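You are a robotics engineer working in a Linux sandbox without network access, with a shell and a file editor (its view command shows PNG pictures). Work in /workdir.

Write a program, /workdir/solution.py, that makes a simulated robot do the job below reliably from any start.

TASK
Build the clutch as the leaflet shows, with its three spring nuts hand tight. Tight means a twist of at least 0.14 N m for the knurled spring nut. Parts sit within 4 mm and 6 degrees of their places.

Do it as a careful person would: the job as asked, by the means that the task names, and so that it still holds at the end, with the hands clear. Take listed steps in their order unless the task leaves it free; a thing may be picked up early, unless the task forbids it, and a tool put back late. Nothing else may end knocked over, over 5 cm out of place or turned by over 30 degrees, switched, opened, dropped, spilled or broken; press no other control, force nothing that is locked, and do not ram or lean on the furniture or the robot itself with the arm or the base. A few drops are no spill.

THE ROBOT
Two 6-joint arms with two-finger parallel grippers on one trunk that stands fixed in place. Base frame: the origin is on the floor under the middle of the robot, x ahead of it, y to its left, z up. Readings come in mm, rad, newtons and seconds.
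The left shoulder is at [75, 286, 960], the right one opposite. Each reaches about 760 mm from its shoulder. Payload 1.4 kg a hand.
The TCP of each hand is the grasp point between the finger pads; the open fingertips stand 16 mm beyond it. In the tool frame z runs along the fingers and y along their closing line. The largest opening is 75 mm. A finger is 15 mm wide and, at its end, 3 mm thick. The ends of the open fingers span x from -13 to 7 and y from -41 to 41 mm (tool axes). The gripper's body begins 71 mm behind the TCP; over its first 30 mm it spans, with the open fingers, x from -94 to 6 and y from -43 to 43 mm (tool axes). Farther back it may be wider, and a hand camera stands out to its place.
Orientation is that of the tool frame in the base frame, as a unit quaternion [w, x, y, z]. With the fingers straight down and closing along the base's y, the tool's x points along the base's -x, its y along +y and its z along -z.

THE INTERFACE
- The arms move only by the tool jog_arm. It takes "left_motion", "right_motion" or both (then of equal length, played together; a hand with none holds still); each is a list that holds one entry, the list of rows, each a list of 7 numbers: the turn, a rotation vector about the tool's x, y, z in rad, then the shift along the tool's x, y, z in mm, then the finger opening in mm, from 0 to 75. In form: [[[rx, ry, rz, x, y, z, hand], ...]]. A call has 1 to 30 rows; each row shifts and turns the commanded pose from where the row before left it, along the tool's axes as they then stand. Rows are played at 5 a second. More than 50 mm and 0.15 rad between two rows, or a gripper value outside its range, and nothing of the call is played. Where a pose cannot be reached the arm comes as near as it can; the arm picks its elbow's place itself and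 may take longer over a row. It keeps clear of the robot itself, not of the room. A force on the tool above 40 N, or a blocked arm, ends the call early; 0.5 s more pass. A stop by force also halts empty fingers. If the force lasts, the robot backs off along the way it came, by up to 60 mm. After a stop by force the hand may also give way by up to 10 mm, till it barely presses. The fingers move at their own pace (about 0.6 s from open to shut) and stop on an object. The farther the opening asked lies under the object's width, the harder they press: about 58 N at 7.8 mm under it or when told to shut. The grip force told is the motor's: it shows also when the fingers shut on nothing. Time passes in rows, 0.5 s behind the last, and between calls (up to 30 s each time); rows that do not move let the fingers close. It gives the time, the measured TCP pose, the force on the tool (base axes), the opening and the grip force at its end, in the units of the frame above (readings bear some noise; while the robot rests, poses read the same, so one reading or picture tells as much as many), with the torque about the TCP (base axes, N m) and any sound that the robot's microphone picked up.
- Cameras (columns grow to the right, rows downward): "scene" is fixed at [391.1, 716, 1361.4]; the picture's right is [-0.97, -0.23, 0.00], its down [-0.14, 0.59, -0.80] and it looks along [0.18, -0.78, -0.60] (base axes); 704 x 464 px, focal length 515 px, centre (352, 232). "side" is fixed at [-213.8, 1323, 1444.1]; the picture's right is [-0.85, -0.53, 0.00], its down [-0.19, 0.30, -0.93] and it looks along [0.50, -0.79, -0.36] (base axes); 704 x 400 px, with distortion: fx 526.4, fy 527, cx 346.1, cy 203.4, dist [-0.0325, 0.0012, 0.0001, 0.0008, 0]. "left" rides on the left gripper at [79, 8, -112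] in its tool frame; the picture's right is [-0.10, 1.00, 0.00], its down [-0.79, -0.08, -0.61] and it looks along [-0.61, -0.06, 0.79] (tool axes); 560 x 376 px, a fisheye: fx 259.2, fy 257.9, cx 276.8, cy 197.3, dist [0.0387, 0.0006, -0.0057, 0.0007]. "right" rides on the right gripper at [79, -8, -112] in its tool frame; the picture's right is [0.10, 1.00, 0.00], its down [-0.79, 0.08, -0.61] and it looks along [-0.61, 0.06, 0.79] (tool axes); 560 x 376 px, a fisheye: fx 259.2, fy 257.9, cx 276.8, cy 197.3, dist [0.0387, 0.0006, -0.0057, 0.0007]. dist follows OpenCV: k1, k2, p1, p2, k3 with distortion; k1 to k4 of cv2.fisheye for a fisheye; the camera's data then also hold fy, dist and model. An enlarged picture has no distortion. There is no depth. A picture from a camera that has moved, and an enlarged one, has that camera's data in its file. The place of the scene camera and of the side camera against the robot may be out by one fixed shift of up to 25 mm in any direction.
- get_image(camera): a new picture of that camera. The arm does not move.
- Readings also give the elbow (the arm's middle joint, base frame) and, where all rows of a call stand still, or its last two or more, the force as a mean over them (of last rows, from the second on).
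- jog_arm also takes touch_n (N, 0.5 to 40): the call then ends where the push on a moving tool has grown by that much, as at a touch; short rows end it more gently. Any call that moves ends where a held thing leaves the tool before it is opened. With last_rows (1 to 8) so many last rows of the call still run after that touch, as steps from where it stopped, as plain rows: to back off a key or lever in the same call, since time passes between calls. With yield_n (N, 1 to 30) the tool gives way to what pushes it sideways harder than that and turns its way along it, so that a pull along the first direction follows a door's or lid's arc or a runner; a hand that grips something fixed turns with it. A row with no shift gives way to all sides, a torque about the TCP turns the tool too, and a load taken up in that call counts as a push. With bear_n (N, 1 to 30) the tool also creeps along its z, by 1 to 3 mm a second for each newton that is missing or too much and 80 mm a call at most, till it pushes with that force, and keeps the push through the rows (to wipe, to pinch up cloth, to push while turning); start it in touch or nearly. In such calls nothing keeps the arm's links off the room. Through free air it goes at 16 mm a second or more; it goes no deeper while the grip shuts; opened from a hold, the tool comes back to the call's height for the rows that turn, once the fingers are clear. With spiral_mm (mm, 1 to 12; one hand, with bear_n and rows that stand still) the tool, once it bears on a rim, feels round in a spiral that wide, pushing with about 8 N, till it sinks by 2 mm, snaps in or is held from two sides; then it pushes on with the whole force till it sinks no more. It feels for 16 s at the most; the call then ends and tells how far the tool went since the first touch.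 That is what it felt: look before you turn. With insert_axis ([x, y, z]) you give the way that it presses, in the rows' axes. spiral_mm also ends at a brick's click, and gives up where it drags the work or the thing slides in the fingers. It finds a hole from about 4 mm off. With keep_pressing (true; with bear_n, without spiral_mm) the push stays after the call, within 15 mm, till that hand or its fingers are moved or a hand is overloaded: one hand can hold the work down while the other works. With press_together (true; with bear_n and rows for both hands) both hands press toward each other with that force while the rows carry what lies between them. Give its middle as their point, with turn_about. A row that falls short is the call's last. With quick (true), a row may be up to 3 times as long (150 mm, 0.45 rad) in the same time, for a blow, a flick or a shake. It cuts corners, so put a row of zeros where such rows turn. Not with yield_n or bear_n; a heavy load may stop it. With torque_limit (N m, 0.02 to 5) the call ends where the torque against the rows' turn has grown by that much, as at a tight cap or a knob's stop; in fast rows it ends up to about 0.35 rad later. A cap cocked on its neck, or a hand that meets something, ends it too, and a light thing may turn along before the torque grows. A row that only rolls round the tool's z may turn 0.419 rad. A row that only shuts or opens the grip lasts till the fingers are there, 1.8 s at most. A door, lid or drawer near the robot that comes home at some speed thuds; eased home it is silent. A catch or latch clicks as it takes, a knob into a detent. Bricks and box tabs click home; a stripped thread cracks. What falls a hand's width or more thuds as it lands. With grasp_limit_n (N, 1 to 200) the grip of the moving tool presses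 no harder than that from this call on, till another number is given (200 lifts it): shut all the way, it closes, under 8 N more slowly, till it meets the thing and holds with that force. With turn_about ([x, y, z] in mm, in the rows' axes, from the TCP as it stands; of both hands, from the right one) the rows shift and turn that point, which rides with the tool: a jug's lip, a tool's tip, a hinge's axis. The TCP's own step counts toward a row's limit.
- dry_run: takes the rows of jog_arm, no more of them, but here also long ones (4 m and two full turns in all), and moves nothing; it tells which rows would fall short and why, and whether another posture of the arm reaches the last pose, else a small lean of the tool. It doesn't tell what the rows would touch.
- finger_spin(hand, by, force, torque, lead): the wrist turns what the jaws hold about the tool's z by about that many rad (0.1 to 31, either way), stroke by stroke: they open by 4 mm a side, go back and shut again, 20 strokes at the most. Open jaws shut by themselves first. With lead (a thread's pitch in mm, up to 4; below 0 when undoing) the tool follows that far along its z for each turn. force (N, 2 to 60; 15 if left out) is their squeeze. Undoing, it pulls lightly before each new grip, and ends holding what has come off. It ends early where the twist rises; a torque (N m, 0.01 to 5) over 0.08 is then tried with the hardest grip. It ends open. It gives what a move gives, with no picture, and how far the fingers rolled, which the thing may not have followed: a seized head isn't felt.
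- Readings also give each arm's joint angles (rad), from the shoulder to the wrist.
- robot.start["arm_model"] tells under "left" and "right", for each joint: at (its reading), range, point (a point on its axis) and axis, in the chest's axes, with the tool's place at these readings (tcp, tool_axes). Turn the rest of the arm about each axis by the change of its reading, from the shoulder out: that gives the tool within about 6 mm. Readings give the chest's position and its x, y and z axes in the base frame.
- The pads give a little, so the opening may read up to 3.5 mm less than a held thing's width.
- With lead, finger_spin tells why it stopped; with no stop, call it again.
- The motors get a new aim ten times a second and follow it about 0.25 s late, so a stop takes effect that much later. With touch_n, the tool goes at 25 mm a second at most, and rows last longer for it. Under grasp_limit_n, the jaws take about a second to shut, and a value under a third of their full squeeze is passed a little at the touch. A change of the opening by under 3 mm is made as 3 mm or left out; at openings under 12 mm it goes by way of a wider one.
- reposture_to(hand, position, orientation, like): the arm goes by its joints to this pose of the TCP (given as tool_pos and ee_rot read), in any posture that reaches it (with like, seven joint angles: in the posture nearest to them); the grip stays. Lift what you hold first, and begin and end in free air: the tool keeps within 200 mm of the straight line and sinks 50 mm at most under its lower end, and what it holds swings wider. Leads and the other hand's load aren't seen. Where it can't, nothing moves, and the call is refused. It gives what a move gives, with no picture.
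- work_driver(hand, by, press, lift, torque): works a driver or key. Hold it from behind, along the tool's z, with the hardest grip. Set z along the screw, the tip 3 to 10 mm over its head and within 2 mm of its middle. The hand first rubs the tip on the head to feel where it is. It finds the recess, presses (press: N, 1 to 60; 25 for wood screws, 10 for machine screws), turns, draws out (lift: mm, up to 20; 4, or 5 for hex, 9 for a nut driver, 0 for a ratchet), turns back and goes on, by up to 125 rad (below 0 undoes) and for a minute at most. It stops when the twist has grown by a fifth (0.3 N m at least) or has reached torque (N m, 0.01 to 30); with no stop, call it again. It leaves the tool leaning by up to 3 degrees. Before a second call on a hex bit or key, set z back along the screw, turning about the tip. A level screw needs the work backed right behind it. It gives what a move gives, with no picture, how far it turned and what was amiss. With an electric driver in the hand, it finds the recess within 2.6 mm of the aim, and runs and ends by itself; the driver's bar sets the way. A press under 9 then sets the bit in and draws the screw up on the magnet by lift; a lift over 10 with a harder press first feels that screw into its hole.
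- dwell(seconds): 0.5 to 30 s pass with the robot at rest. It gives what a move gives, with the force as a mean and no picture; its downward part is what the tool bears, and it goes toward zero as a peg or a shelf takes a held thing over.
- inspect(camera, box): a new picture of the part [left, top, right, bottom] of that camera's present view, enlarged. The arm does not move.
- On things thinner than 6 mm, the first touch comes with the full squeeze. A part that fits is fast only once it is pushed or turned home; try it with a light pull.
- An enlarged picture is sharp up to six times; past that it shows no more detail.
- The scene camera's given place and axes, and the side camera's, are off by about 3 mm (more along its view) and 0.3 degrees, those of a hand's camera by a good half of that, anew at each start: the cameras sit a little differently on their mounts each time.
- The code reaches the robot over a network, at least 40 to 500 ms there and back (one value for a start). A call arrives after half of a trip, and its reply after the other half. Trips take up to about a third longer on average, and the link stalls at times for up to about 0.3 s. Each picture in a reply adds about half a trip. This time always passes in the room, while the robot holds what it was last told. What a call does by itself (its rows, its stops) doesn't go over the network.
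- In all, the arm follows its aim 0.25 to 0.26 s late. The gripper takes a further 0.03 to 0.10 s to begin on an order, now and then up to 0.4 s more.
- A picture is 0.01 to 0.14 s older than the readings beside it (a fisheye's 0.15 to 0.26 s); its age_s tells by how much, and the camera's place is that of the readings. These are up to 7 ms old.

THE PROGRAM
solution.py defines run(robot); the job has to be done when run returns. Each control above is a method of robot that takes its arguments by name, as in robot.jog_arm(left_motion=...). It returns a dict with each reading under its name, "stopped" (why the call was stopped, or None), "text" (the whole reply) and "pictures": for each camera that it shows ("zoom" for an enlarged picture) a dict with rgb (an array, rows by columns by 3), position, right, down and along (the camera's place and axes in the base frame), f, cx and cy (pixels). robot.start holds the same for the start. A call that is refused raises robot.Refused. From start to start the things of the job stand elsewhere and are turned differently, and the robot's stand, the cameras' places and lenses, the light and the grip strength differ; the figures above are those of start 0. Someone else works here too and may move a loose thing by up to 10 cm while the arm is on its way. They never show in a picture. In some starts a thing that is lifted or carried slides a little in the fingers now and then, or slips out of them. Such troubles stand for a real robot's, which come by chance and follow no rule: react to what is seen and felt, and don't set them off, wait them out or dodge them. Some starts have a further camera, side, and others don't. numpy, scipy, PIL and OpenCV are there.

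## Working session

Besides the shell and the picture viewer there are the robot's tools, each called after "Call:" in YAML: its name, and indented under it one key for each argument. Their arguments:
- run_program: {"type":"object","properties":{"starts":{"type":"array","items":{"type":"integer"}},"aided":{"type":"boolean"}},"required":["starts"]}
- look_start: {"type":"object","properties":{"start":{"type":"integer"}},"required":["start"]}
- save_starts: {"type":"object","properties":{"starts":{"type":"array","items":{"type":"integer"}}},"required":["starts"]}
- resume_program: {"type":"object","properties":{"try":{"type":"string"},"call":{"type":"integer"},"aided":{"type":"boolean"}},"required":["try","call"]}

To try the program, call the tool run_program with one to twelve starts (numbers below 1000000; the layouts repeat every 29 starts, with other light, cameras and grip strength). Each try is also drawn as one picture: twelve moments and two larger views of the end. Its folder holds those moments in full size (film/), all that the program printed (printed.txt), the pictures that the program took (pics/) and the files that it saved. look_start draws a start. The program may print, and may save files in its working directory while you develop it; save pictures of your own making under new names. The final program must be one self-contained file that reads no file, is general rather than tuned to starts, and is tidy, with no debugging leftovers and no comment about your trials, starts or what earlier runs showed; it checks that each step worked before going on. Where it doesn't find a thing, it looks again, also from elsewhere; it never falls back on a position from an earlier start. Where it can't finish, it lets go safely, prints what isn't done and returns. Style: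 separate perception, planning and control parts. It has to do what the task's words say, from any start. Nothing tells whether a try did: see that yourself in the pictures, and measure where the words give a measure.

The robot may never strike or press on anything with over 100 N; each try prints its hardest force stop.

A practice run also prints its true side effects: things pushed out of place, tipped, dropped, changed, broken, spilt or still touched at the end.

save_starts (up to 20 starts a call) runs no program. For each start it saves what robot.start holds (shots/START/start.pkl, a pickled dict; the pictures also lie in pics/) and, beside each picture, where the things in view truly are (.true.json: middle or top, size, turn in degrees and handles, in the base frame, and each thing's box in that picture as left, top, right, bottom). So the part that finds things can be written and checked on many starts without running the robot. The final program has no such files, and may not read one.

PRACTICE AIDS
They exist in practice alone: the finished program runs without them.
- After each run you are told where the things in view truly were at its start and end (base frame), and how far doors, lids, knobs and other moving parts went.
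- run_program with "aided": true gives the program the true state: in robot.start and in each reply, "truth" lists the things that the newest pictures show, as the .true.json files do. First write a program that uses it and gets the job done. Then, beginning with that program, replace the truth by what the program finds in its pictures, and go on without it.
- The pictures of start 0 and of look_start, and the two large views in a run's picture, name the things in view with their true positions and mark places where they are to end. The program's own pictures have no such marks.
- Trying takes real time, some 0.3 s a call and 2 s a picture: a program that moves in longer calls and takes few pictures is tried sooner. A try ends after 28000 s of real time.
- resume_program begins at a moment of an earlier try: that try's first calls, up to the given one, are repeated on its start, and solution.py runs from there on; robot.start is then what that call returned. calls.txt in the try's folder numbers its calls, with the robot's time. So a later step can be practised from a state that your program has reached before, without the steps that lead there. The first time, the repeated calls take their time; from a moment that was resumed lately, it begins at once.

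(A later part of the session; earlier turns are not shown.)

```bash
cd /workdir && cat src/e_world.py
```

```text
from d_arm import *
from dev import *  # DEV


# ======================================================================================
# PERCEPTION 2: what is where on the bench
# ======================================================================================
class Thing:
    def __init__(self, shape, pose):
        self.shape, self.pose = shape, pose
        self.failures = 0

    @property
    def middle(self):
        return self.shape.middle(self.pose)


class World:
    """The fixtures (basket and trays), the loose parts and the parts built in so far."""

    def __init__(self, estimator):
        self.estimator = estimator
        self.fixtures, self.loose, self.built = [], [], []
        self.followed = None

    @property
    def basket(self):
        return self.estimator.pose(BASKET.name)

    @property
    def part(self):
        return self.estimator.pose("part")

    def solids(self, but=None, basket=None):
        """Shapes with their poses, all but one fixture or loose thing."""
        basket = self.basket if basket is None else basket
        return ([(shape, self.estimator.pose(shape.name)) for shape in self.fixtures if shape is not but]
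                + [(shape, basket @ seat) for shape, seat in self.built]
                + [(thing.shape, self.part if thing is self.followed else thing.pose)
                   for thing in self.loose if thing is not but])

    def missing(self, shapes):
        """Those of some shapes of which not every piece is accounted for."""
        known = [thing.shape for thing in self.loose] + [shape for shape, _ in self.built]
        return [shape for shape in shapes if known.count(shape) < LEAFLET.count(shape)]

    def floor(self, points):
        """The height of the bench, tray, stand or clutch under points; rails, pegs and thin walls do not count."""
        heights = np.full(np.shape(points)[:-1], TABLE_Z)
        for shape, pose in self.solids()[:len(self.fixtures) + len(self.built)]:
            local = apply(inv(pose), points)[..., :2]
            r = np.linalg.norm(local, axis=-1)
            tops = [((np.abs(local) < half[:2]).all(-1), middle[2] + half[2]) for middle, half in shape.boxes[:1]]
            tops += [((r0 <= r) & (r < r1), top) for _, r0, r1, _, top, _ in shape.solids if r1 - r0 > 10]
            for under, top in tops:
                heights = np.maximum(heights, under * (pose[2, 3] + top))
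        return heights

    def bench(self):
        """The corners of the part of the bench top that the job has to itself."""
        trays = [self.estimator.pose(shape.name) for shape in self.fixtures if shape is not BASKET]
        return np.vstack([apply(pose, list(itertools.product((-190, 175), (-260, 260), [0]))) for pose in trays])

    def on_bench(self, point):
        corners = self.bench()[:, :2]
        return bool(((corners.min(0) < point[:2]) & (point[:2] < corners.max(0))).all())

    def strange_edges(self, view, blur):
        """The directions of those edges on the bench that nothing known explains."""
        return view.unexplained(self.solids(), blur) * silhouette(view, self.bench() - [12.0, 0, 0])[..., None]

    def taken(self, shape, pose):
        """Whether a piece of a shape is already known to be at a pose."""
        return any(other is shape and norm((known - pose)[:3, 3]) < 5 for other, known in self.solids())

    def on_clutch(self, thing):
        return norm((thing.middle - self.basket[:3, 3])[:2]) < 62.0 + thing.shape.radius / 2

    def lying_on(self, thing):
        """The loose things that lie on a thing."""
        below = apply(thing.pose, thing.shape.cloud)
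        plan, found = cKDTree(below[:, :2]), []
        for other in self.loose:
            above = apply(other.pose, other.shape.cloud)
            gaps, nearest = plan.query(above[:, :2])
            over = gaps < 1.5
            if over.sum() > 10 and np.mean(above[over, 2] - below[nearest[over], 2]) > 1.0:
                found.append(other)
        return [other for other in found if other is not thing]

    def rests(self, but=None):
        """The places on the trays' rails that no part takes up."""
        parts = [(shape, pose) for shape, pose in self.solids(but) if shape not in self.fixtures]
        rests = [p for tray in self.fixtures if tray is not BASKET
                 for p in apply(self.estimator.pose(tray.name), tray.rests)]
        return [p for p in rests if all(norm((p - shape.middle(pose))[:2]) > 66 + shape.radius for shape, pose in parts)]

    def rest_height(self, thing):
        """The height of the floor or rails on which a thing stands level, or None if it lies or leans."""
        floor, most = float(self.floor(thing.middle)), 2.5 if thing.shape in PLATES else 8.0
        for height in (floor, RAIL_Z)[:1 + (thing.shape in PLATES)]:
            if tilt_of(thing.pose) < rad(most) and abs(thing.pose[2, 3] - height) < 3.0:
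                return height
        return None

    def follow(self, thing):
        """Have the filter track a loose thing."""
        self.unfollow()
        height, spin = self.rest_height(thing), 3.0 if thing.shape.period else 0.1
        if height is None:
            covariance = spread(3.0, 0) + spread(0, [5, 5, spin], thing.pose[:3, :3])
        else:
            thing.pose = frame([*thing.pose[:2, 3], height], rot_z(yaw_of(thing.pose)))
            covariance = spread([3, 3, 0.25], [0.2, 0.2, spin])
        self.estimator.track("part", thing.pose, covariance)
        self.followed = thing

    def unfollow(self):
        if self.followed:
            self.followed.pose = self.part
        self.followed = self.estimator.holder = None

    def forget(self, thing):
        if thing is self.followed:
            self.unfollow()
        self.loose = [other for other in self.loose if other is not thing]

    def assume_hanging(self):
        """Take the held plate to hang by its faces from the fingertips."""
        holder = self.estimator.holder
        below = PAD + 50.0 * unit((-UP @ holder.pose[:3, :3]) * [1, 0, 1])
        self.estimator.track("part", frame(below, rot([np.pi / 2, 0, 0])), spread([8, 1, 8], [2, 10, 2]))
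        self.estimator.holder = holder

    def slip(self, shift, turn_deg):
        """The covariance of the followed part's own pose after a slip in the fingers, or a knock."""
        pose = self.estimator.local("part")
        pivot = PAD if self.estimator.holder else self.followed.shape.middle(pose)
        carry = lever(pose[:3, 3] - pivot)
        return carry @ spread(shift, turn_deg) @ carry.T

    def leeway(self, name):
        """How much farther than the filter expects a tracked thing may be off, as a covariance along the room's axes."""
        holder = self.estimator.holder
        if name != "part":
            return spread(6.0, 1.0)
        if not holder:
            return self.slip(3.0, 4.0)
        axes = np.kron(np.eye(2), holder.pose[:3, :3])
        return axes @ self.slip([2.5, 1.0, 2.5], [3, 8, 3]) @ axes.T

    def sight(self, view, thing, least=0.45):
        """Fit a fixture or the followed thing where it is expected in a view, and learn from that.

        Tell whether it is there, or None if too little of it would show."""
        if view is None:
            return None
        estimator = self.estimator
        name, shape = ("part", thing.shape) if thing is self.followed else (thing.name, thing)
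        view.pose, expected, solids = estimator.camera(view), estimator.pose(name), self.solids(but=thing)
        doubt, guesses = estimator.doubt(view, name) + spread(0.3, 0.1 if shape.radius > 30 else 0.5), [expected]
        if shape is SPRING:
            doubt += spread(0, [0, 0, 90], expected[:3, :3])
            guesses += [expected @ frame(R=rot_z(a)) for a in rad([120, -120])]
        fit = locate(view, shape, expected, doubt, solids, guesses, good=0.62)
        if fit.quality < (0.62 if name == "part" else 0.55) and view.camera in estimator.errors:
            wider = locate(view, shape, expected, doubt + self.leeway(name), solids, guesses, good=0.62)
            fit = wider if wider.quality > fit.quality + 0.08 else fit
        seen = fit.quality > least and fit.count > 30
        note = (snap(f"{view.camera}_{shape.name}", view, [(shape, fit.pose)], blockers=solids), view.camera, shape.name.split()[-1], "q", fit.quality, fit.count, "innov", fmt(offset(shape.untwisted(fit.pose, expected), expected)))  # DEV
        if name == "part": keep(f"{note[0][1:]}_{view.camera}", view, shape=shape.name, pose=fit.pose, expected=expected, doubt=doubt, q=fit.quality, held=estimator.holder and estimator.holder.pose, solids=[(s.name, p) for s, p in solids])  # DEV
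        if seen and not estimator.see(view, name, shape, fit, gate=30.0):
            note += ("SLIP %.0f" % estimator.last_surprise,)  # DEV
            if name == "part":
                estimator.loosen(name, self.slip(2.5, 5.0))
            else:
                estimator.distrust(view.camera)
            estimator.see(view, name, shape, fit)
        log(*note, "sur %.0f" % estimator.last_surprise if seen else "UNSEEN")  # DEV
        return seen or (None if len(view.outline(shape, expected, solids)[0]) < 45 else False)

    def reconsider(self, view):
        """Turn the followed thing's pose about its axis, or a nut's end over end, if it then fits a close view better."""
        thing, shape, solids = self.followed, self.followed.shape, self.solids(but=self.followed)
        doubt = self.estimator.doubt(view, "part") + spread(1.0, [2, 2, 6], self.part[:3, :3])
        own = locate(view, shape, self.part, doubt, solids)
        rivals = [NUT.flipped(self.part)] if shape is NUT else shape.rivals(self.part)
        if own.quality < 0.72 and rivals:
            best = max((locate(view, shape, pose, doubt, solids) for pose in rivals), key=lambda fit: fit.quality)
            log("rivals", shape.name, own.quality, best.quality)  # DEV
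            if best.quality > max(own.quality + 0.08, 0.55):
                self.unfollow()
                thing.pose = best.pose
                self.follow(thing)

    def recheck(self, view):
        """Fit the loose things that a view shows anew, and forget those that are no longer there."""
        for thing in list(self.loose):
            edge_on = thing.shape in PLATES and not view.faces(thing.pose)
            if thing is not self.followed and not edge_on and view.shows(thing.shape.bounds(thing.pose), 0.9):
                fit = locate(view, thing.shape, thing.pose, spread([3, 3, 1.5], 2.0), self.solids(but=thing), good=0.6)
                if fit.quality > 0.45:
                    thing.pose = fit.pose
                elif fit.count > 40:
                    log("gone", thing.shape.name, fpose(thing.pose), fit.quality)  # DEV
                    self.forget(thing)

    def discover(self, view, shape, guesses, least):
        """Take up the best of some guesses at a fixture, if it fits well enough."""
        doubt = self.estimator.doubt(view, guesses[0]) + spread([8, 8, 0.1], [0.01, 0.01, 5])
        best = max((locate(view, shape, guess, doubt, self.solids(shape, guess if shape is BASKET else None), good=0.5)
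                    for guess in guesses), key=lambda fit: fit.quality)
        log(snap(f"{view.camera}_{shape.name}", view, [(shape, best.pose)]), "discover", view.camera, shape.name, "q", best.quality, best.count, fpose(best.pose))  # DEV
        if best.quality < least:
            return False
        level = frame([*best.pose[:2, 3], TABLE_Z], rot_z(yaw_of(best.pose)))
        self.estimator.track(shape.name, level, spread([60, 60, 0.01], [0.001, 0.001, 10]))
        self.estimator.see(view, shape.name, shape, best)
        self.fixtures += [shape] * (shape not in self.fixtures)
        return True


def silhouette(view, points):
    """The convex outline of some points as a mask of the view."""
    mask = np.zeros(view.rgb.shape[:2], np.uint8)
    ahead = points[(points - view.eye) @ view.pose[:3, 2] > 5]
    if len(ahead) > 2:
        cv2.fillConvexPoly(mask, cv2.convexHull(np.clip(view.project(ahead), -9999, 9999).astype(np.int32)), 1)
    return mask > 0


def strength(departure):
    return np.linalg.norm(departure * np.float32([0.25, 1.3, 1.0]), axis=-1)


class Contrast:
    """Where an enlarged view departs from the bare bench and trays, leaving out what is known to stand there.

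    Colours are brightness, redness and blueness on a logarithmic scale, with the bench's grey as zero."""

    WOOD = np.float32([0.0, 0.17, -0.285])

    def __init__(self, view, world):
        self.view, self.scale = view, view.scale_at(view.ground(view.size / 2, TRAY_Z))
        r, g, b = np.moveaxis(np.log(cv2.GaussianBlur(view.rgb.astype(np.float32), (0, 0), 1.2) + 6), -1, 0)
        colour = self.colour = np.dstack([g, r - g, b - g])
        known, boards = np.zeros((2, *g.shape), bool)
        for shape, pose in view.blockers:
            known |= np.any([silhouette(view, apply(pose, piece)) for piece in shape.corners[:6]], 0)
        for shape, pose in world.solids():
            pieces = [silhouette(view, apply(pose, piece)) for piece in shape.pieces]
            if isinstance(shape, Tray):
                boards |= pieces[0]
                pieces = pieces[1:len(shape.boxes)]
            known |= np.any(pieces, 0)
        known, bench = self.grown(known, 2.0), silhouette(view, world.bench())
        self.strength, most = np.full(g.shape, np.inf), 0
        for ground, hue in ((boards, self.WOOD), (bench & ~boards, 0.0)):
            bare = ~self.grown(~ground, 2.0) & ~known
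            if bare.sum() > 500:
                typical = np.median(colour[bare], 0)
                if bare.sum() > most:
                    self.colour, most = colour - typical + hue, bare.sum()
                near = self.grown(ground, 3.0) & bench & ~known
                self.strength[near] = np.minimum(self.strength, strength(self.levelled(colour - typical, bare)))[near]
        self.strength[np.isinf(self.strength)] = 0.0

    def grown(self, mask, mm):
        return cv2.distanceTransform((~mask).astype(np.uint8), cv2.DIST_L2, 3) <= mm * self.scale

    def levelled(self, departure, bare):
        """Colours less the slow changes of light and shade on the bare ground."""
        for width, limit in ((30.0, 0.25), (10.0, 0.12)):
            weight = (bare & (np.linalg.norm(departure[..., 1:], axis=2) < limit)).astype(np.float32)[..., None]
            small = cv2.resize(np.dstack([departure * weight, weight]), None, None, 0.2, 0.2, cv2.INTER_AREA)
            total = cv2.GaussianBlur(small, (0, 0), 0.2 * width * self.scale)
            departure = departure - cv2.resize(total[..., :3] / (total[..., 3:] + 0.01), tuple(self.view.size))
        return departure

    def kinds(self, mask):
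        """The small parts that the colours in a mask allow; brass in a highlight is as pale as steel."""
        light, red, blue = self.colour[mask].T
        bluish, brassy = np.mean(blue - red > 0.18), np.mean(blue < np.minimum(-0.5, -2.0 * red))
        glaring, grey = np.mean((light > 0.15) & (red < 0.11)), np.mean((np.abs(red) < 0.12) & (blue > -0.18))
        brass = brassy > 0.15 or glaring > 0.4
        allowed = {SPRING: bluish > 0.15, CUP: brass, NUT: brass, LIFTER: grey > 0.35 and max(bluish, brassy) < 0.15}
        return [shape for shape in allowed if allowed[shape]]

    def patches(self, least=0.11):
        """The spots and possible kinds of the patches that are wide enough to be parts, the most striking first."""
        found = []
        for threshold in (2.5 * least, least):
            wide = self.grown(~self.grown(self.strength < threshold, 2.2), 2.2)
            count, labels = cv2.connectedComponents(wide.view(np.uint8))
            for patch in (labels == i for i in range(1, count)):
                if patch.sum() > 50 * self.scale ** 2 and not any((patch & other).any() for other in found):
                    found.append(patch)
        found.sort(key=lambda patch: -np.median(self.strength[patch]))
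        return [(self.view.ground(np.argwhere(patch).mean(0)[::-1] + 0.5, TRAY_Z + 8), self.kinds(patch))
                for patch in found]

    def support(self, shape, pose):
        """How well the colours bear out a small part: its outline stands out, and the strip around it does not."""
        inside = silhouette(self.view, apply(pose, shape.cloud))
        strip = self.grown(inside, 4.0) & ~self.grown(inside, 1.5)
        if not inside.any() or not strip.any() or shape not in self.kinds(inside):
            return -1.0
        return float(np.mean(self.strength[inside] > 0.14) - np.mean(self.strength[strip] > 0.2))


def rested(world, view, pixel, shape, R):
    """The pose, turned by R, in which a shape rests on the floor with its middle at a pixel."""
    pose = frame(R=R)
    middle, bottom = shape.middle(pose), apply(pose, shape.cloud)[:, 2].min()
    heights = TABLE_Z + np.arange(70.0, -1.0, -1.0)
    floors = world.floor(view.ground(pixel, heights + middle[2] - bottom))
    floor = floors[np.argmax(floors >= heights)]
    return shifted(pose, view.ground(pixel, floor + middle[2] - bottom) - middle)


LYING = {CUP: 83.0, LIFTER: 73.0, SPRING: 90.0, NUT: 90.0}


def attitudes(shape, level):
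    """How a small part may rest (standing, or else lying, leaning or upside down), with the doubt in degrees."""
    spins = [rot_z(a) for a in rad([0, 90, 180, 270])] if shape is SPRING else [np.eye(3)]
    if level:
        return [(spin, 2.0) for spin in spins]
    ways = [(LYING[shape], a) for a in (range(0, 180, 15) if shape is SPRING else range(0, 360, 20))]
    ways += [(22.0, a) for a in range(0, 360, 60)] + [(42.0, a) for a in range(0, 360, 45) if shape is not SPRING]
    ways += [(180.0, 0)] * (shape is not SPRING)
    return [(rot_z(rad(a)) @ rot([0, rad(tilt), 0]) @ spin, 10.0) for tilt, a in ways for spin in spins[::2]]


def identify_small(world, view, point, shapes):
    """The small part that best explains what shows at a point of a close view, with its score."""
    contrast = Contrast(view, world)
    pixel, solids, best = view.project(point), world.solids(), (0.0, None)
    for level in (True, False):
        starts = []
        for shape in shapes:
            for R, doubt in attitudes(shape, level):
                pose, match = slide(view, shape, rested(world, view, pixel, shape, R), 12.0, solids)
                starts.append((match, shape, rested(world, view, view.project(shape.middle(pose)), shape, R), doubt))
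        for shape in shapes:
            for _, _, pose, doubt in sorted((s for s in starts if s[1] is shape), key=lambda s: -s[0])[:2 if level else 5]:
                spin = 90.0 if shape is SPRING else 0.1
                covariance = spread([4, 4, 1.2 + 0.15 * doubt], 0) + spread(0, [doubt, doubt, spin], pose[:3, :3])
                fit = refine([view], shape, pose, pose, covariance, solids, WIDE)
                if fit.quality > 0.4:
                    fit = polish(view, shape, fit, pose, covariance, solids)
                if shape is NUT and not level:
                    other = refine([view], NUT, NUT.flipped(fit.pose), NUT.flipped(pose), covariance, solids)
                    fit = other if other.score > fit.score else fit
                score = fit.score + 0.3 * (contrast.support(shape, fit.pose) - 1) - 0.05 * (not level)
                if fit.count > 30 and score > best[0]:
                    best = score, Thing(shape, fit.pose)
        if best[0] > 0.64:
            break
    return best


def plate_rests(world, spots):
    """The poses in which a plate over each of some spots would come to rest on the known things."""
    cloud = np.vstack([apply(pose, shape.cloud) for shape, pose in world.solids()])
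    rim = np.array([polar(STEEL.radius, a) for a in np.arange(12) * np.pi / 6])
    floors, poses = world.floor(spots[:, None] + rim), []
    for spot, floor, near in zip(spots, floors, cKDTree(cloud[:, :2]).query_ball_point(spots[:, :2], STEEL.radius)):
        pose, points = frame(spot), cloud[near] - spot
        for _ in range(2):
            r = np.linalg.norm(np.linalg.solve(pose[:2, :2], points[:, :2].T), axis=0)
            ground = np.c_[rim[:, :2] @ pose[:2, :2].T, floor - spot[2]]
            faces = ConvexHull(np.vstack([points[(r > 43) & (r < STEEL.radius)], ground, -200 * UP])).equations
            faces = faces[faces[:, 2] > 0.01]
            top = faces[np.argmax(faces[:, 3] / faces[:, 2])]
            pose = frame(spot - top[3] / top[2] * UP, rot(swing(UP, top[:3])))
            if top[2] > 0.97:
                break
        poses.append(pose)
    return np.array(poses)


def likeliest_plate(view, field, shape, rests, step_deg):
    """The score and the pose of the best match of a plate at any of some resting poses."""
    scores, poses = matches(view, field, shape, rests, np.arange(0, shape.period, rad(step_deg)))
    return scores.max(), poses[scores.argmax()]


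def identify_plate(world, view, point, shapes):
    """The ring or plate that best explains what shows around a point of a close view, with its score."""
    best, solids = (0.0, None), world.solids()
    rests, field = plate_rests(world, grid(point, (12, 12), 3.0)), view.unexplained(solids, 2.0 * view.scale_at(point))
    for shape in shapes:
        guess = likeliest_plate(view, field, shape, rests, 4.0 if shape is STEEL else 7.5)[1]
        guesses = [guess] + [guess @ frame(R=rot_z(shape.period * k / 3)) for k in (1, 2) if shape is STEEL]
        leaning = [turned(guess, rad(9) * heading(a)) for a in np.arange(6) * np.pi / 3]
        fit = locate(view, shape, guess, spread([5, 5, 6], [7, 7, 5]), solids, guesses + leaning, good=0.6)
        score = fit.quality - 0.1 * (shape is STEEL)
        likely = view.faces(fit.pose) and world.on_bench(fit.pose[:3, 3]) and not world.taken(shape, fit.pose)
        if likely and fit.count > 100 and score > best[0]:
            best = score, Thing(shape, fit.pose)
    return best


def fallen_plate(world, views, centre, radius, shape):
    """The best fit of a ring or plate that lies or leans somewhere around a centre, in views from several sides."""
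    solids, rests, guesses = world.solids(), plate_rests(world, grid(centre, (radius, radius), 4.0)), []
    for view in views:
        field = world.strange_edges(view, 1.5 * view.scale_at(centre))
        guesses += peaks(*matches(view, field, shape, rests, np.arange(0, shape.period, rad(7.5))), 20, 10.0)
    for kept in (3, 2, 1, 1):
        fits = [refine([view for view in views if view.faces(guess)], shape, guess, guess, spread(5.0, 7.0), solids, WIDE)
                for guess in guesses]
        fits.sort(key=lambda fit: -fit.quality * min(fit.count / 250, 1.0))
        guesses = [pose for fit in fits[:kept] for pose in (fit.pose, *shape.rivals(fit.pose))]
        for fit, angle in itertools.product(fits[:kept], np.arange(6) * np.pi / 3):
            guesses += [turned(fit.pose, rad(8) * heading(angle)), fit.pose @ frame(6.0 * heading(angle))]
    return fits[0]
```

```bash
cd /workdir && cp tmp/main_solution.py solution.py
```

```text
(no output)
```

Call:
run_program:
  starts: [1470,1478]

```text
start 1470: the program ran to its end; ended at 665 s after 510 calls; force stops 0; side effects: none; picture: runs/034_start1470/film.png
truly, at the start (base frame, mm): clutch basket middle [595.0, 60.0, 786.0], turned -81.0 degrees; friction plate middle [470.0, 240.0, 760.0], turned -90.0 degrees; steel plate middle [470.0, 390.0, 759.0], turned -90.0 degrees; friction plate middle [620.0, 390.0, 760.0], turned -90.0 degrees; steel plate middle [620.0, 240.0, 759.0], turned -90.0 degrees; friction plate middle [620.0, -140.0, 760.0], turned -90.0 degrees; clutch lifter middle [443.0, -303.0, 759.0], turned 59.0 degrees; pressure plate middle [625.0, -316.0, 770.0], turned -165.0 degrees; spring cup middle [444.0, -43.0, 751.0], turned -179.0 degrees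; clutch spring middle [376.0, -219.0, 748.0], turned -88.0 degrees; spring cup middle [489.0, -192.0, 760.0], turned 43.0 degrees; clutch spring middle [516.0, -306.0, 765.0], turned 31.0 degrees; spring cup middle [510.0, -235.0, 760.0], turned -90.0 degrees; clutch spring middle [468.0, -249.0, 765.0], turned 22.0 degrees; knurled spring nut middle [503.0, -59.0, 749.0], turned -180.0 degrees; knurled spring nut middle [430.0, -175.0, 755.0], turned -90.0 degrees
truly, at the end (base frame, mm): clutch basket middle [595.0, 60.0, 786.0], turned -81.0 degrees; friction plate middle [595.0, 61.0, 789.0], turned -80.0 degrees; steel plate middle [595.0, 60.0, 786.0], turned 174.0 degrees; friction plate middle [596.0, 59.0, 784.0], turned -171.0 degrees; steel plate middle [594.0, 60.0, 791.0], turned -42.0 degrees; friction plate middle [594.0, 60.0, 794.0], turned -125.0 degrees; clutch lifter middle [443.0, -303.0, 759.0], turned 59.0 degrees; pressure plate middle [625.0, -316.0, 770.0], turned -165.0 degrees; spring cup middle [444.0, -43.0, 751.0], turned -179.0 degrees; clutch spring middle [376.0, -219.0, 748.0], turned -88.0 degrees; spring cup middle [489.0, -192.0, 760.0], turned 43.0 degrees; clutch spring middle [516.0, -306.0, 765.0], turned 31.0 degrees; spring cup middle [510.0, -235.0, 760.0], turned -90.0 degrees; clutch spring middle [468.0, -249.0, 765.0], turned 22.0 degrees; knurled spring nut middle [503.0, -59.0, 749.0], turned -180.0 degrees; knurled spring nut middle [430.0, -175.0, 755.0], turned -90.0 degrees
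Not done, as the clutch lifter could not be fitted. Not fitted: 1 x clutch lifter, 1 x pressure plate, 3 x spring cup, 3 x clutch spring, 3 x knurled spring nut

start 1478: the program ran to its end; ended at 2018 s after 1152 calls; force stops 0; side effects: none; picture: runs/034_start1478/film.png
truly, at the start (base frame, mm): clutch basket middle [506.0, -11.0, 786.0], turned -85.0 degrees; friction plate middle [456.0, 190.0, 760.0], turned -93.0 degrees; steel plate middle [464.0, 339.0, 759.0], turned -93.0 degrees; friction plate middle [614.0, 332.0, 760.0], turned -93.0 degrees; steel plate middle [606.0, 182.0, 759.0], turned -93.0 degrees; friction plate middle [620.0, -190.0, 760.0], turned -90.0 degrees; clutch lifter middle [536.0, -397.0, 759.0], turned -54.0 degrees; pressure plate middle [620.0, -340.0, 770.0], turned -90.0 degrees; spring cup middle [372.0, -178.0, 751.0], turned -86.0 degrees; clutch spring middle [534.0, -184.0, 765.0], turned 93.0 degrees; spring cup middle [498.0, -323.0, 760.0], turned 74.0 degrees; clutch spring middle [470.0, -225.0, 765.0], turned -90.0 degrees; spring cup middle [430.0, -362.0, 760.0], turned -82.0 degrees; clutch spring middle [503.0, -240.0, 765.0], turned 102.0 degrees; knurled spring nut middle [430.0, -165.0, 755.0], turned -90.0 degrees; knurled spring nut middle [538.0, -312.0, 755.0], turned -10.0 degrees
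truly, at the end (base frame, mm): clutch basket middle [506.0, -11.0, 786.0], turned -85.0 degrees; friction plate middle [507.0, -12.0, 788.0], turned -40.0 degrees; steel plate middle [506.0, -11.0, 786.0], turned -157.0 degrees; friction plate middle [506.0, -12.0, 783.0], turned -175.0 degrees; steel plate middle [507.0, -12.0, 791.0], turned -49.0 degrees; friction plate middle [506.0, -12.0, 793.0], turned -130.0 degrees; clutch lifter middle [506.0, -11.0, 794.0], turned 21.0 degrees; pressure plate middle [506.0, -11.0, 807.0], turned -85.0 degrees; spring cup middle [496.0, -34.0, 799.0], turned 159.0 degrees; clutch spring middle [529.0, -8.0, 806.0], turned 102.0 degrees; spring cup middle [530.0, -9.0, 800.0], turned 106.0 degrees; clutch spring middle [492.0, 9.0, 806.0], turned -66.0 degrees; spring cup middle [492.0, 8.0, 799.0], turned -7.0 degrees; clutch spring middle [496.0, -34.0, 806.0], turned 108.0 degrees; knurled spring nut middle [530.0, -9.0, 829.0], turned -87.0 degrees; knurled spring nut middle [493.0, 9.0, 828.0], turned -44.0 degrees
```

```bash
cd /workdir && cp tmp/built.py solution.py; ./T 034 | cut -c1-200 | head -30; grep -n "CHECKPOINT 5" -A14 runs/034_start1470/log.txt | cut -c1-220
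```

```text
034_start1470 cp 5 665 cpu 89.43 rss 234 | [5]416s  x2; [5]418s left arm did not get to its goal; [5]418s  x3; [5]434s left arm did not get to its goal; [5]434s  x3; [5]450s left arm did not get to it
034_start1478 cp 15 2017 cpu 168.13 rss 235 | [14]1415s BLOCKED
278: 403 c304 CHECKPOINT 5
279- 408 c305 travel right lag [-1.6  0.9 -0.8] [0.1 0.3 0.1] r 394
280- 408 c306 #148 right tray q 0.76 122 innov [-1.1 -1.  -0.3] [-0.  0.  0.] sur 2
281- 408 c307 #149 right lifter q 0.85 105 innov [ 0.  -0.4  0. ] [-0.2 -0.1 -0. ] sur 1
282- 408 c307 MOVE clutch lifter [ 442.6 -304.4  749. ] tilt 0.0 yaw 0.0 left cost 1.84 pitch 60 rest False
283- 411 c308 travel right lag [ 3.4  0.4 -0.9] [0.  0.1 0.2] r 253
284- 416 c309 !! jog_arm left hand out of reach, approached as far as the arm can: row 24 (row 24: the arm would meet the other arm; short by 12.0 mm and 0.0 rad)
285- 416 c309 resume refused
286- 417 c310 !! jog_arm left hand out of reach, approached as far as the arm can: row 1 (row 1: the arm would meet the other arm; short by 9.0 mm and 0.0 rad)
287- 417 c310 resume refused
288- 418 c311 !! jog_arm left hand out of reach, approached as far as the arm can: row 1 (row 1: the arm would meet the other arm; short by 9.0 mm and 0.0 rad)
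289- 418 c311 TROUBLE the left arm did not get to its goal 
290- 418 c311 resume refused
291- 422 c312 travel left lag [ -3.   -4.5 -15.2] [ 0.6  0.3 -0.4] r 498
292- 422 c313 #150 left basket q 0.56 938 innov [ 1.3  1.3 -0.1] [ 0.1 -0.1  0.1] sur 2
```

```bash
cd /workdir && cat src/g_control.py; grep -n "def skeleton" -A10 src/d_arm.py
```

```text
from f_plan import *


# ======================================================================================
# CONTROL 1: moving an arm by true poses, and taking pictures
# ======================================================================================
class Trouble(Exception):
    """A step did not work; the job looks again and tries anew."""


class Swung(Trouble):
    """The fingers have closed in on a part, but they still hold it."""


class Lost(Trouble):
    """A part is no longer where it was; it is likely to be near a place."""

    def __init__(self, message, place):
        super().__init__(message)
        self.place = place


class Arm:
    SAG = 7.0

    def __init__(self, rig, name, kinematics):
        self.rig, self.name, self.kinematics, self.estimator = rig, name, kinematics, rig.estimator
        self.read = None
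        self.note(rig.robot.start)
        self.command, self.opening, self.in_step = self.read, min(self.gap, 75.0), True
        self.lens = View(name, rig.robot.start["pictures"][name])
        self.mount = inv(self.read) @ self.lens.read_pose
        self.load, self.load_gap, self.lead = None, 0.0, np.zeros(6)

    def note(self, reply):
        """Take in the readings; the joint angles are made to agree with the finer pose reading."""
        name, before = self.name, self.read
        q = np.array(reply[name + "_joint angles"])[MOVING_JOINTS]
        position = np.array(reply[name + "_tool_pos"])
        stated = Rotation.from_quat(np.roll(reply[name + "_ee_rot"], -1)).as_matrix()
        T, J = self.kinematics.jacobian(q)
        weight = np.r_[[1 / 0.1] * 3, [1 / 0.0007] * 3]
        A = np.vstack([J * weight[:, None], np.eye(6) / 0.0007])
        q = q + np.linalg.lstsq(A, np.r_[weight * offset(frame(position, stated), T), np.zeros(6)], rcond=None)[0]
        read = frame(position, self.kinematics.forward(q)[:3, :3])
        if before is not None and not np.array_equal(q, self.q):
            moved = offset(read, before)
            self.estimator.travelled(name, norm(moved[:3]) + 200 * norm(moved[3:]), q - self.q)
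        self.q, self.read, self.gap = q, read, reply[name + "_finger_gap"]
        self.force, self.torque = np.array(reply[name + "_wrist_force"]), np.array(reply[name + "_wrist_torque"])

    @property
    def pose(self):
        return self.estimator.tool(self.name, self.q, self.read)

    @property
    def camera(self):
        return self.pose @ self.estimator.mount(self.name, self.mount)

    @property
    def other(self):
        return next(arm for arm in self.rig.arms.values() if arm is not self)

    @property
    def skeleton(self):
        return self.kinematics.skeleton(self.q)

    @property
    def outline(self):
        """The outermost points of the hand and of what it holds, in the tool's frame."""
        corners = hand(round(self.gap)).corners.reshape(-1, 3)
        return np.vstack([corners, self.load.bounds(self.estimator.local("part"))]) if self.load else corners

    def twist_about(self, point):
        """The torque (N m) that is felt about the vertical through a point, the joints' friction included."""
        return self.torque[2] + np.cross(self.pose[:3, 3] - point, self.force)[2] / 1000

    def azimuth_of(self, point):
        away = np.asarray(point) - self.kinematics.base
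        return float(np.arctan2(away[1], away[0]))

    def postures(self, poses):
        """Roughly, the joint readings for true tool poses, and how far they are from the limits of reach."""
        errors, x = self.estimator.errors[self.name], self.estimator.state(self.name)
        poses = poses @ inv(nudged(np.eye(4), x[ArmErrors.TOOL]))
        poses[..., :3, 3] -= errors.shift(x, poses)
        q, spare = self.kinematics.solve(poses)
        q = q - errors.slack(x, q)
        return q, self.kinematics.margin(q, spare)

    def reading_for(self, pose):
        """The reading at which the tool truly has a pose."""
        read = pose
        for _ in range(4):
            read = read @ inv(self.estimator.tool(self.name, self.kinematics.solve(read)[0], read)) @ pose
        return read

    def play(self, commands, openings=None, **options):
        """Send commanded poses, in the frame of the readings, as rows; tell why they were cut short, if so."""
        openings = [self.opening] * len(commands) if openings is None else openings
        for first in range(0, len(commands), 30):
            rows, last = [], self.command
            for pose, opening in zip(commands[first:first + 30], openings[first:first + 30]):
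                step = inv(last) @ pose
                rows.append([*map(float, rotvec(step[:3, :3])), *map(float, step[:3, 3]), float(opening)])
                last = pose
            reply = self.rig.move("jog_arm", **{self.name + "_motion": [rows]}, **options)
            self.command, self.opening = last, rows[-1][6]
            reason = reply["stopped"] or next((f"{key}: {reply[key]}" for key in reply if "out of reach" in key), None)
            if reason:
                self.command, self.in_step = shifted(self.read, self.SAG * UP), False
            if self.load and abs(self.gap - self.load_gap) > 0.8: log("  gap", self.load_gap, self.gap)  # DEV
            self.check_load()
            if reason:
                return reason
        return None

    def check_load(self):
        if self.load and self.gap < self.load_gap - min(4.5, self.load_gap / 2):
            load, self.load = self.load, None
            self.set_opening(self.opening)
            if self.gap < 0.6:
                raise Lost(f"the {load.name} slipped out of the {self.name} hand", self.pose[:3, 3])
            self.load, self.load_gap = load, self.gap
            raise Swung(f"the {load.name} has swung round in the {self.name} hand")

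    def resume(self):
        """After a call was cut short, tie the commanded pose to the present one again, if the arm has room for that."""
        if not self.in_step:
            goal = shifted(self.read, self.SAG * UP)
            with contextlib.suppress(Trouble):
                self.rig.move("reposture_to", hand=self.name, position=goal[:3, 3].tolist(),
                              orientation=np.roll(Rotation.from_matrix(goal[:3, :3]).as_quat(), 1).tolist(),
                              like=np.insert(self.q, 2, 0.0).tolist())
                self.command, self.in_step = goal, True
            if not self.in_step: log("resume refused")  # DEV

    @staticmethod
    def straight(start, goal, step, turn=0.1):
        way = offset(goal, start)
        count = int(max(1, np.ceil(norm(way[:3]) / step), np.ceil(norm(way[3:]) / turn)))
        return [nudged(start, way * (i + 1) / count) for i in range(count)]

    def swing_over(self, start, goal, step):
        """Commands along an eased line in joint space, lifted where the hand or its load would dip."""
        q = self.kinematics.solve(np.array([start, goal]))[0]
        outline = self.outline
        for count in itertools.count(2):
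            t = np.linspace(0, 1, count + 1)
            postures = q[0] + np.outer(t - np.sin(2 * np.pi * t) / (8 * np.pi), q[1] - q[0])
            poses = [start, *map(self.kinematics.forward, postures[1:-1]), goal]
            hops = np.array([offset(b, a) for a, b in zip(poses, poses[1:])])
            if np.linalg.norm(hops[:, :3], axis=1).max() < step and np.linalg.norm(hops[:, 3:], axis=1).max() < 0.11:
                break
        heights = [lowest(self.estimator.tool(self.name, *pair), outline) for pair in zip(postures, poses)]
        level = min(heights[0], heights[-1], CLEAR_Z + self.SAG)
        return [shifted(pose, max(level - height, 0) * UP) for pose, height in zip(poses[1:], heights[1:])], postures

    def travel(self, goal, opening=None, precedence=True):
        """Rise clear of the work, swing over and come down to a true pose; the other arm gives way if need be."""
        reason = ""
        for _ in range(3):
            rise, drop = (max(CLEAR_Z - lowest(pose, self.outline), 0.0) for pose in (self.pose, goal))
            if rise > 10:
                self.play(self.straight(self.command, shifted(self.command, (rise + 5) * UP), 15.0))
            if precedence and "other arm" in reason:
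                self.other.park(precedence=False)
            self.resume()
            over = shifted(self.reading_for(shifted(goal, drop * UP)), self.SAG * UP)
            commands, postures = self.swing_over(self.command, over, 25.0 if self.load else 35.0)
            gaps = [apart(self.kinematics.skeleton(q), self.other.skeleton) for q in postures]
            if precedence and min(gaps) < min(ARMS_APART - 20, max(gaps[0] - 5, gaps[-1] + 1)):
                self.other.park(precedence=False)
            if drop:
                commands += self.straight(over, shifted(self.reading_for(goal), self.SAG * UP), 15.0)
            commands += commands[-1:] * 2
            reason = self.play(commands, None if opening is None else [opening] * len(commands))
            if not reason:
                log("travel", self.name, "lag", fmt(offset(self.read, self.command)), "r %.0f" % norm((self.read[:3, 3] - self.kinematics.base)[:2]))  # DEV
                return self.note_lead()
        raise Trouble(f"the {self.name} arm did not get to its goal")

    def park(self, precedence=True):
        spot = frame([*(self.kinematics.base[:2] + [250, 0]), TABLE_Z + 250], tool_axes(0.0, 0.0))
        if norm(offset(spot, self.pose)) > 45:
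            self.travel(spot, precedence=precedence)

    def shift(self, step, pace=10.0, **options):
        """Move by a step (a shift, or a shift and a turn) from the present command."""
        commands = self.straight(self.command, nudged(self.command, np.r_[step, np.zeros(6 - len(step))]), pace)
        return self.play(commands + commands[-1:], **options)

    def set_opening(self, opening, **options):
        return self.play([self.command] * 2, [opening] * 2, **options)

    def note_lead(self):
        """Note how far the command lies from the tool in free air."""
        self.lead = offset(self.command, self.read)

    @property
    def pressing(self):
        """How much farther (mm) the command lies below the tool than when it came down through free air."""
        return self.read[2, 3] - self.command[2, 3] + self.lead[2]

    def miss(self, goal, point):
        """What a point of the tool still has to shift, and the tool to turn, to reach a goal pose."""
        pose = self.pose
        return np.r_[apply(goal, point) - apply(pose, point), offset(goal, pose)[3:]]

    def correct(self, step, point):
        """Shift and turn the command about a point of the tool, never far from where the tool is."""
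        wanted = turned(shifted(self.command, step[:3]), step[3:], apply(self.command, point) + step[:3])
        limit = np.r_[[9.0] * 2, 14.0, [rad(6)] * 3] + np.abs(step) * (norm(step[:3]) > 8)
        lead = np.clip(offset(wanted, self.read), np.minimum(self.lead, 0) - limit, np.maximum(self.lead, 0) + limit)
        commands = self.straight(self.command, nudged(self.read, lead), 6.0, 0.05)
        if self.play(commands + commands[-1:]):
            raise Trouble(f"the {self.name} arm was stopped")

    def settle(self, goal, point, across, upright, turn_deg, tries=8):
        """Correct the command until the tool rests at a goal pose, within some tolerances; tell if it does."""
        trace = []  # DEV
        for attempt in range(tries + 1):
            miss = self.miss(goal, point)
            trace.append(fmt(miss))  # DEV
            close = norm(miss[:2]) < across and abs(miss[2]) < upright and norm(miss[3:]) < rad(turn_deg)
            if close or attempt == tries:
                log("  settle", attempt, trace[0], "->", trace[-1], "press %.1f" % self.pressing, "" if close else "UNSETTLED")  # DEV
                return close
            miss[2] *= abs(miss[2]) > 0.6 * upright
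            self.correct(0.8 * miss, point)

    def lower(self, goal, point, pace=3.0, most=7.0, patience=1):
        """Come straight down to a goal pose, pressing no farther than most; tell the height that is left.

        Where it is held up, the tool keeps feeling toward the goal's vertical for some more steps."""
        trace = []  # DEV
        for _ in range(60):
            miss = self.miss(goal, point)
            trace.append("%.1f,%.1f,%.1f/%.0f" % (*miss[:3], self.pressing))  # DEV
            patience -= self.pressing > most - 1.5
            if miss[2] > -0.7 or patience < 0:
                break
            step = miss * np.r_[[0.7 if norm(miss[:2]) > 0.3 else 0.0] * 2, 1.0, [0.5] * 3]
            step[2] = max(step[2] + np.clip(self.pressing - 1.0, 0.0, -0.6 * step[2]), -pace, self.pressing - most)
            self.correct(step, point)
        log("  lower", " ".join(trace), "turn", np.round(deg(miss[3:]), 1))  # DEV
        return -miss[2]

    def feel_about(self):
        """Circle ever wider while the tool is held up, till it sinks."""
        centre, height = self.command, self.pose[2, 3]
        for radius in (3.0, 5.0, 7.0, 9.0):
            if self.play([shifted(centre, polar(radius, a)) for a in np.arange(13) * np.pi / 6] + [centre] * 2):
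                raise Trouble(f"the {self.name} arm was stopped")
            log("  felt about", radius, height - self.pose[2, 3])  # DEV
            if self.pose[2, 3] < height - 1.5:
                return


class Rig:
    """The robot with its two arms, its cameras and what has been learnt about them."""

    def __init__(self, robot):
        self.robot = robot
        start = robot.start
        chest = frame(start["chest position"], Rotation.from_matrix(np.array(start["chest axes"]).T).as_matrix())
        kinematics = {name: Kinematics(start["arm_model"][name], chest) for name in ("left", "right")}
        self.estimator = Estimator(kinematics)
        self.arms = {name: Arm(self, name, k) for name, k in kinematics.items()}
        self.fixed = {name: View(name, picture) for name, picture in start["pictures"].items()
                      if name not in self.arms}

    def ask(self, tool, **arguments):
        try:
            reply = getattr(self.robot, tool)(**arguments)
        except self.robot.Refused as refusal:
            raise Trouble(f"{tool} was refused: {refusal}") from refusal
        replied(tool, reply)  # DEV
        return reply

    def move(self, tool, **arguments):
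        reply = self.ask(tool, **arguments)
        for arm in self.arms.values():
            arm.note(reply)
        return reply

    def register(self, view):
        if view.camera in self.arms:
            arm = self.arms[view.camera]
            view.q, view.mount, view.read_tool = arm.q, arm.mount, arm.read
        view.pose = self.estimator.camera(view)
        view.blockers = [(hand(round(arm.gap)), arm.pose) for arm in self.arms.values()]
        return view

    def picture(self, camera):
        return self.register(View(camera, self.ask("get_image", camera=camera)["pictures"][camera]))

    def zoom(self, camera, points, padding=8.0):
        """An enlarged picture that holds the points with some padding (mm), or None if they are out of view."""
        if camera in self.arms:
            lens, pose = self.arms[camera].lens, self.arms[camera].camera
        else:
            lens = self.fixed[camera]
            pose = self.estimator.camera(lens)
        points = np.atleast_2d(points)
        pixels = lens.project(points, pose)
        pad = padding * lens.focal[0] / np.linalg.norm(points - pose[:3, 3], axis=1).min()
        low, high = np.maximum(pixels.min(0) - pad, 0), np.minimum(pixels.max(0) + pad, lens.size)
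        if (high - low).min() < 8:
            return None
        box = [int(low[0]), int(low[1]), int(np.ceil(high[0])), int(np.ceil(high[1]))]
        return self.register(View(camera, self.ask("inspect", camera=camera, box=box)["pictures"]["zoom"]))

    def calibrate_mount(self, arm):
        """Learn how a hand's camera sits from where its own fingers show."""
        fingers = Fingers(arm.gap)
        view = self.register(arm.lens)
        for _ in range(2):
            view.blockers = []
            H = self.estimator.sighting(view, lambda x: self.estimator.tool(arm.name, arm.q, arm.read, x), ())
            fit = locate(view, fingers, arm.pose, H @ self.estimator.P @ H.T + spread(0.3, 0.05))
            if fit.quality > 0.55:
                self.estimator.see_fingers(view, fit)
            log("mount", arm.name, fit.quality, fmt(self.estimator.state(arm.name)[ArmErrors.MOUNT]))  # DEV
            view = view is arm.lens and self.zoom(arm.name, apply(arm.pose, fingers.edges(arm.mount[:3, 3])[0]), 3.0)
74:    def skeleton(self, q):
75-        """Points along the links and the gripper."""
76-        T, _, points = self.chain(q)
77-        path = [*points[1:4], *apply(T, [self.wrist, (-44, 0, -80), (0, 0, 0), (0, 0, -110), (85, 0, -115)])]
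78-        return np.vstack([np.linspace(a, b, 5) for a, b in zip(path, path[1:])])
79-
80-
81-class ArmErrors:
82-    """How an arm's true pose departs from its reading, as a function of a parameter vector.
83-
84-    The joints' offsets turn the tool but leave its position true in one posture. Where they are large,
```

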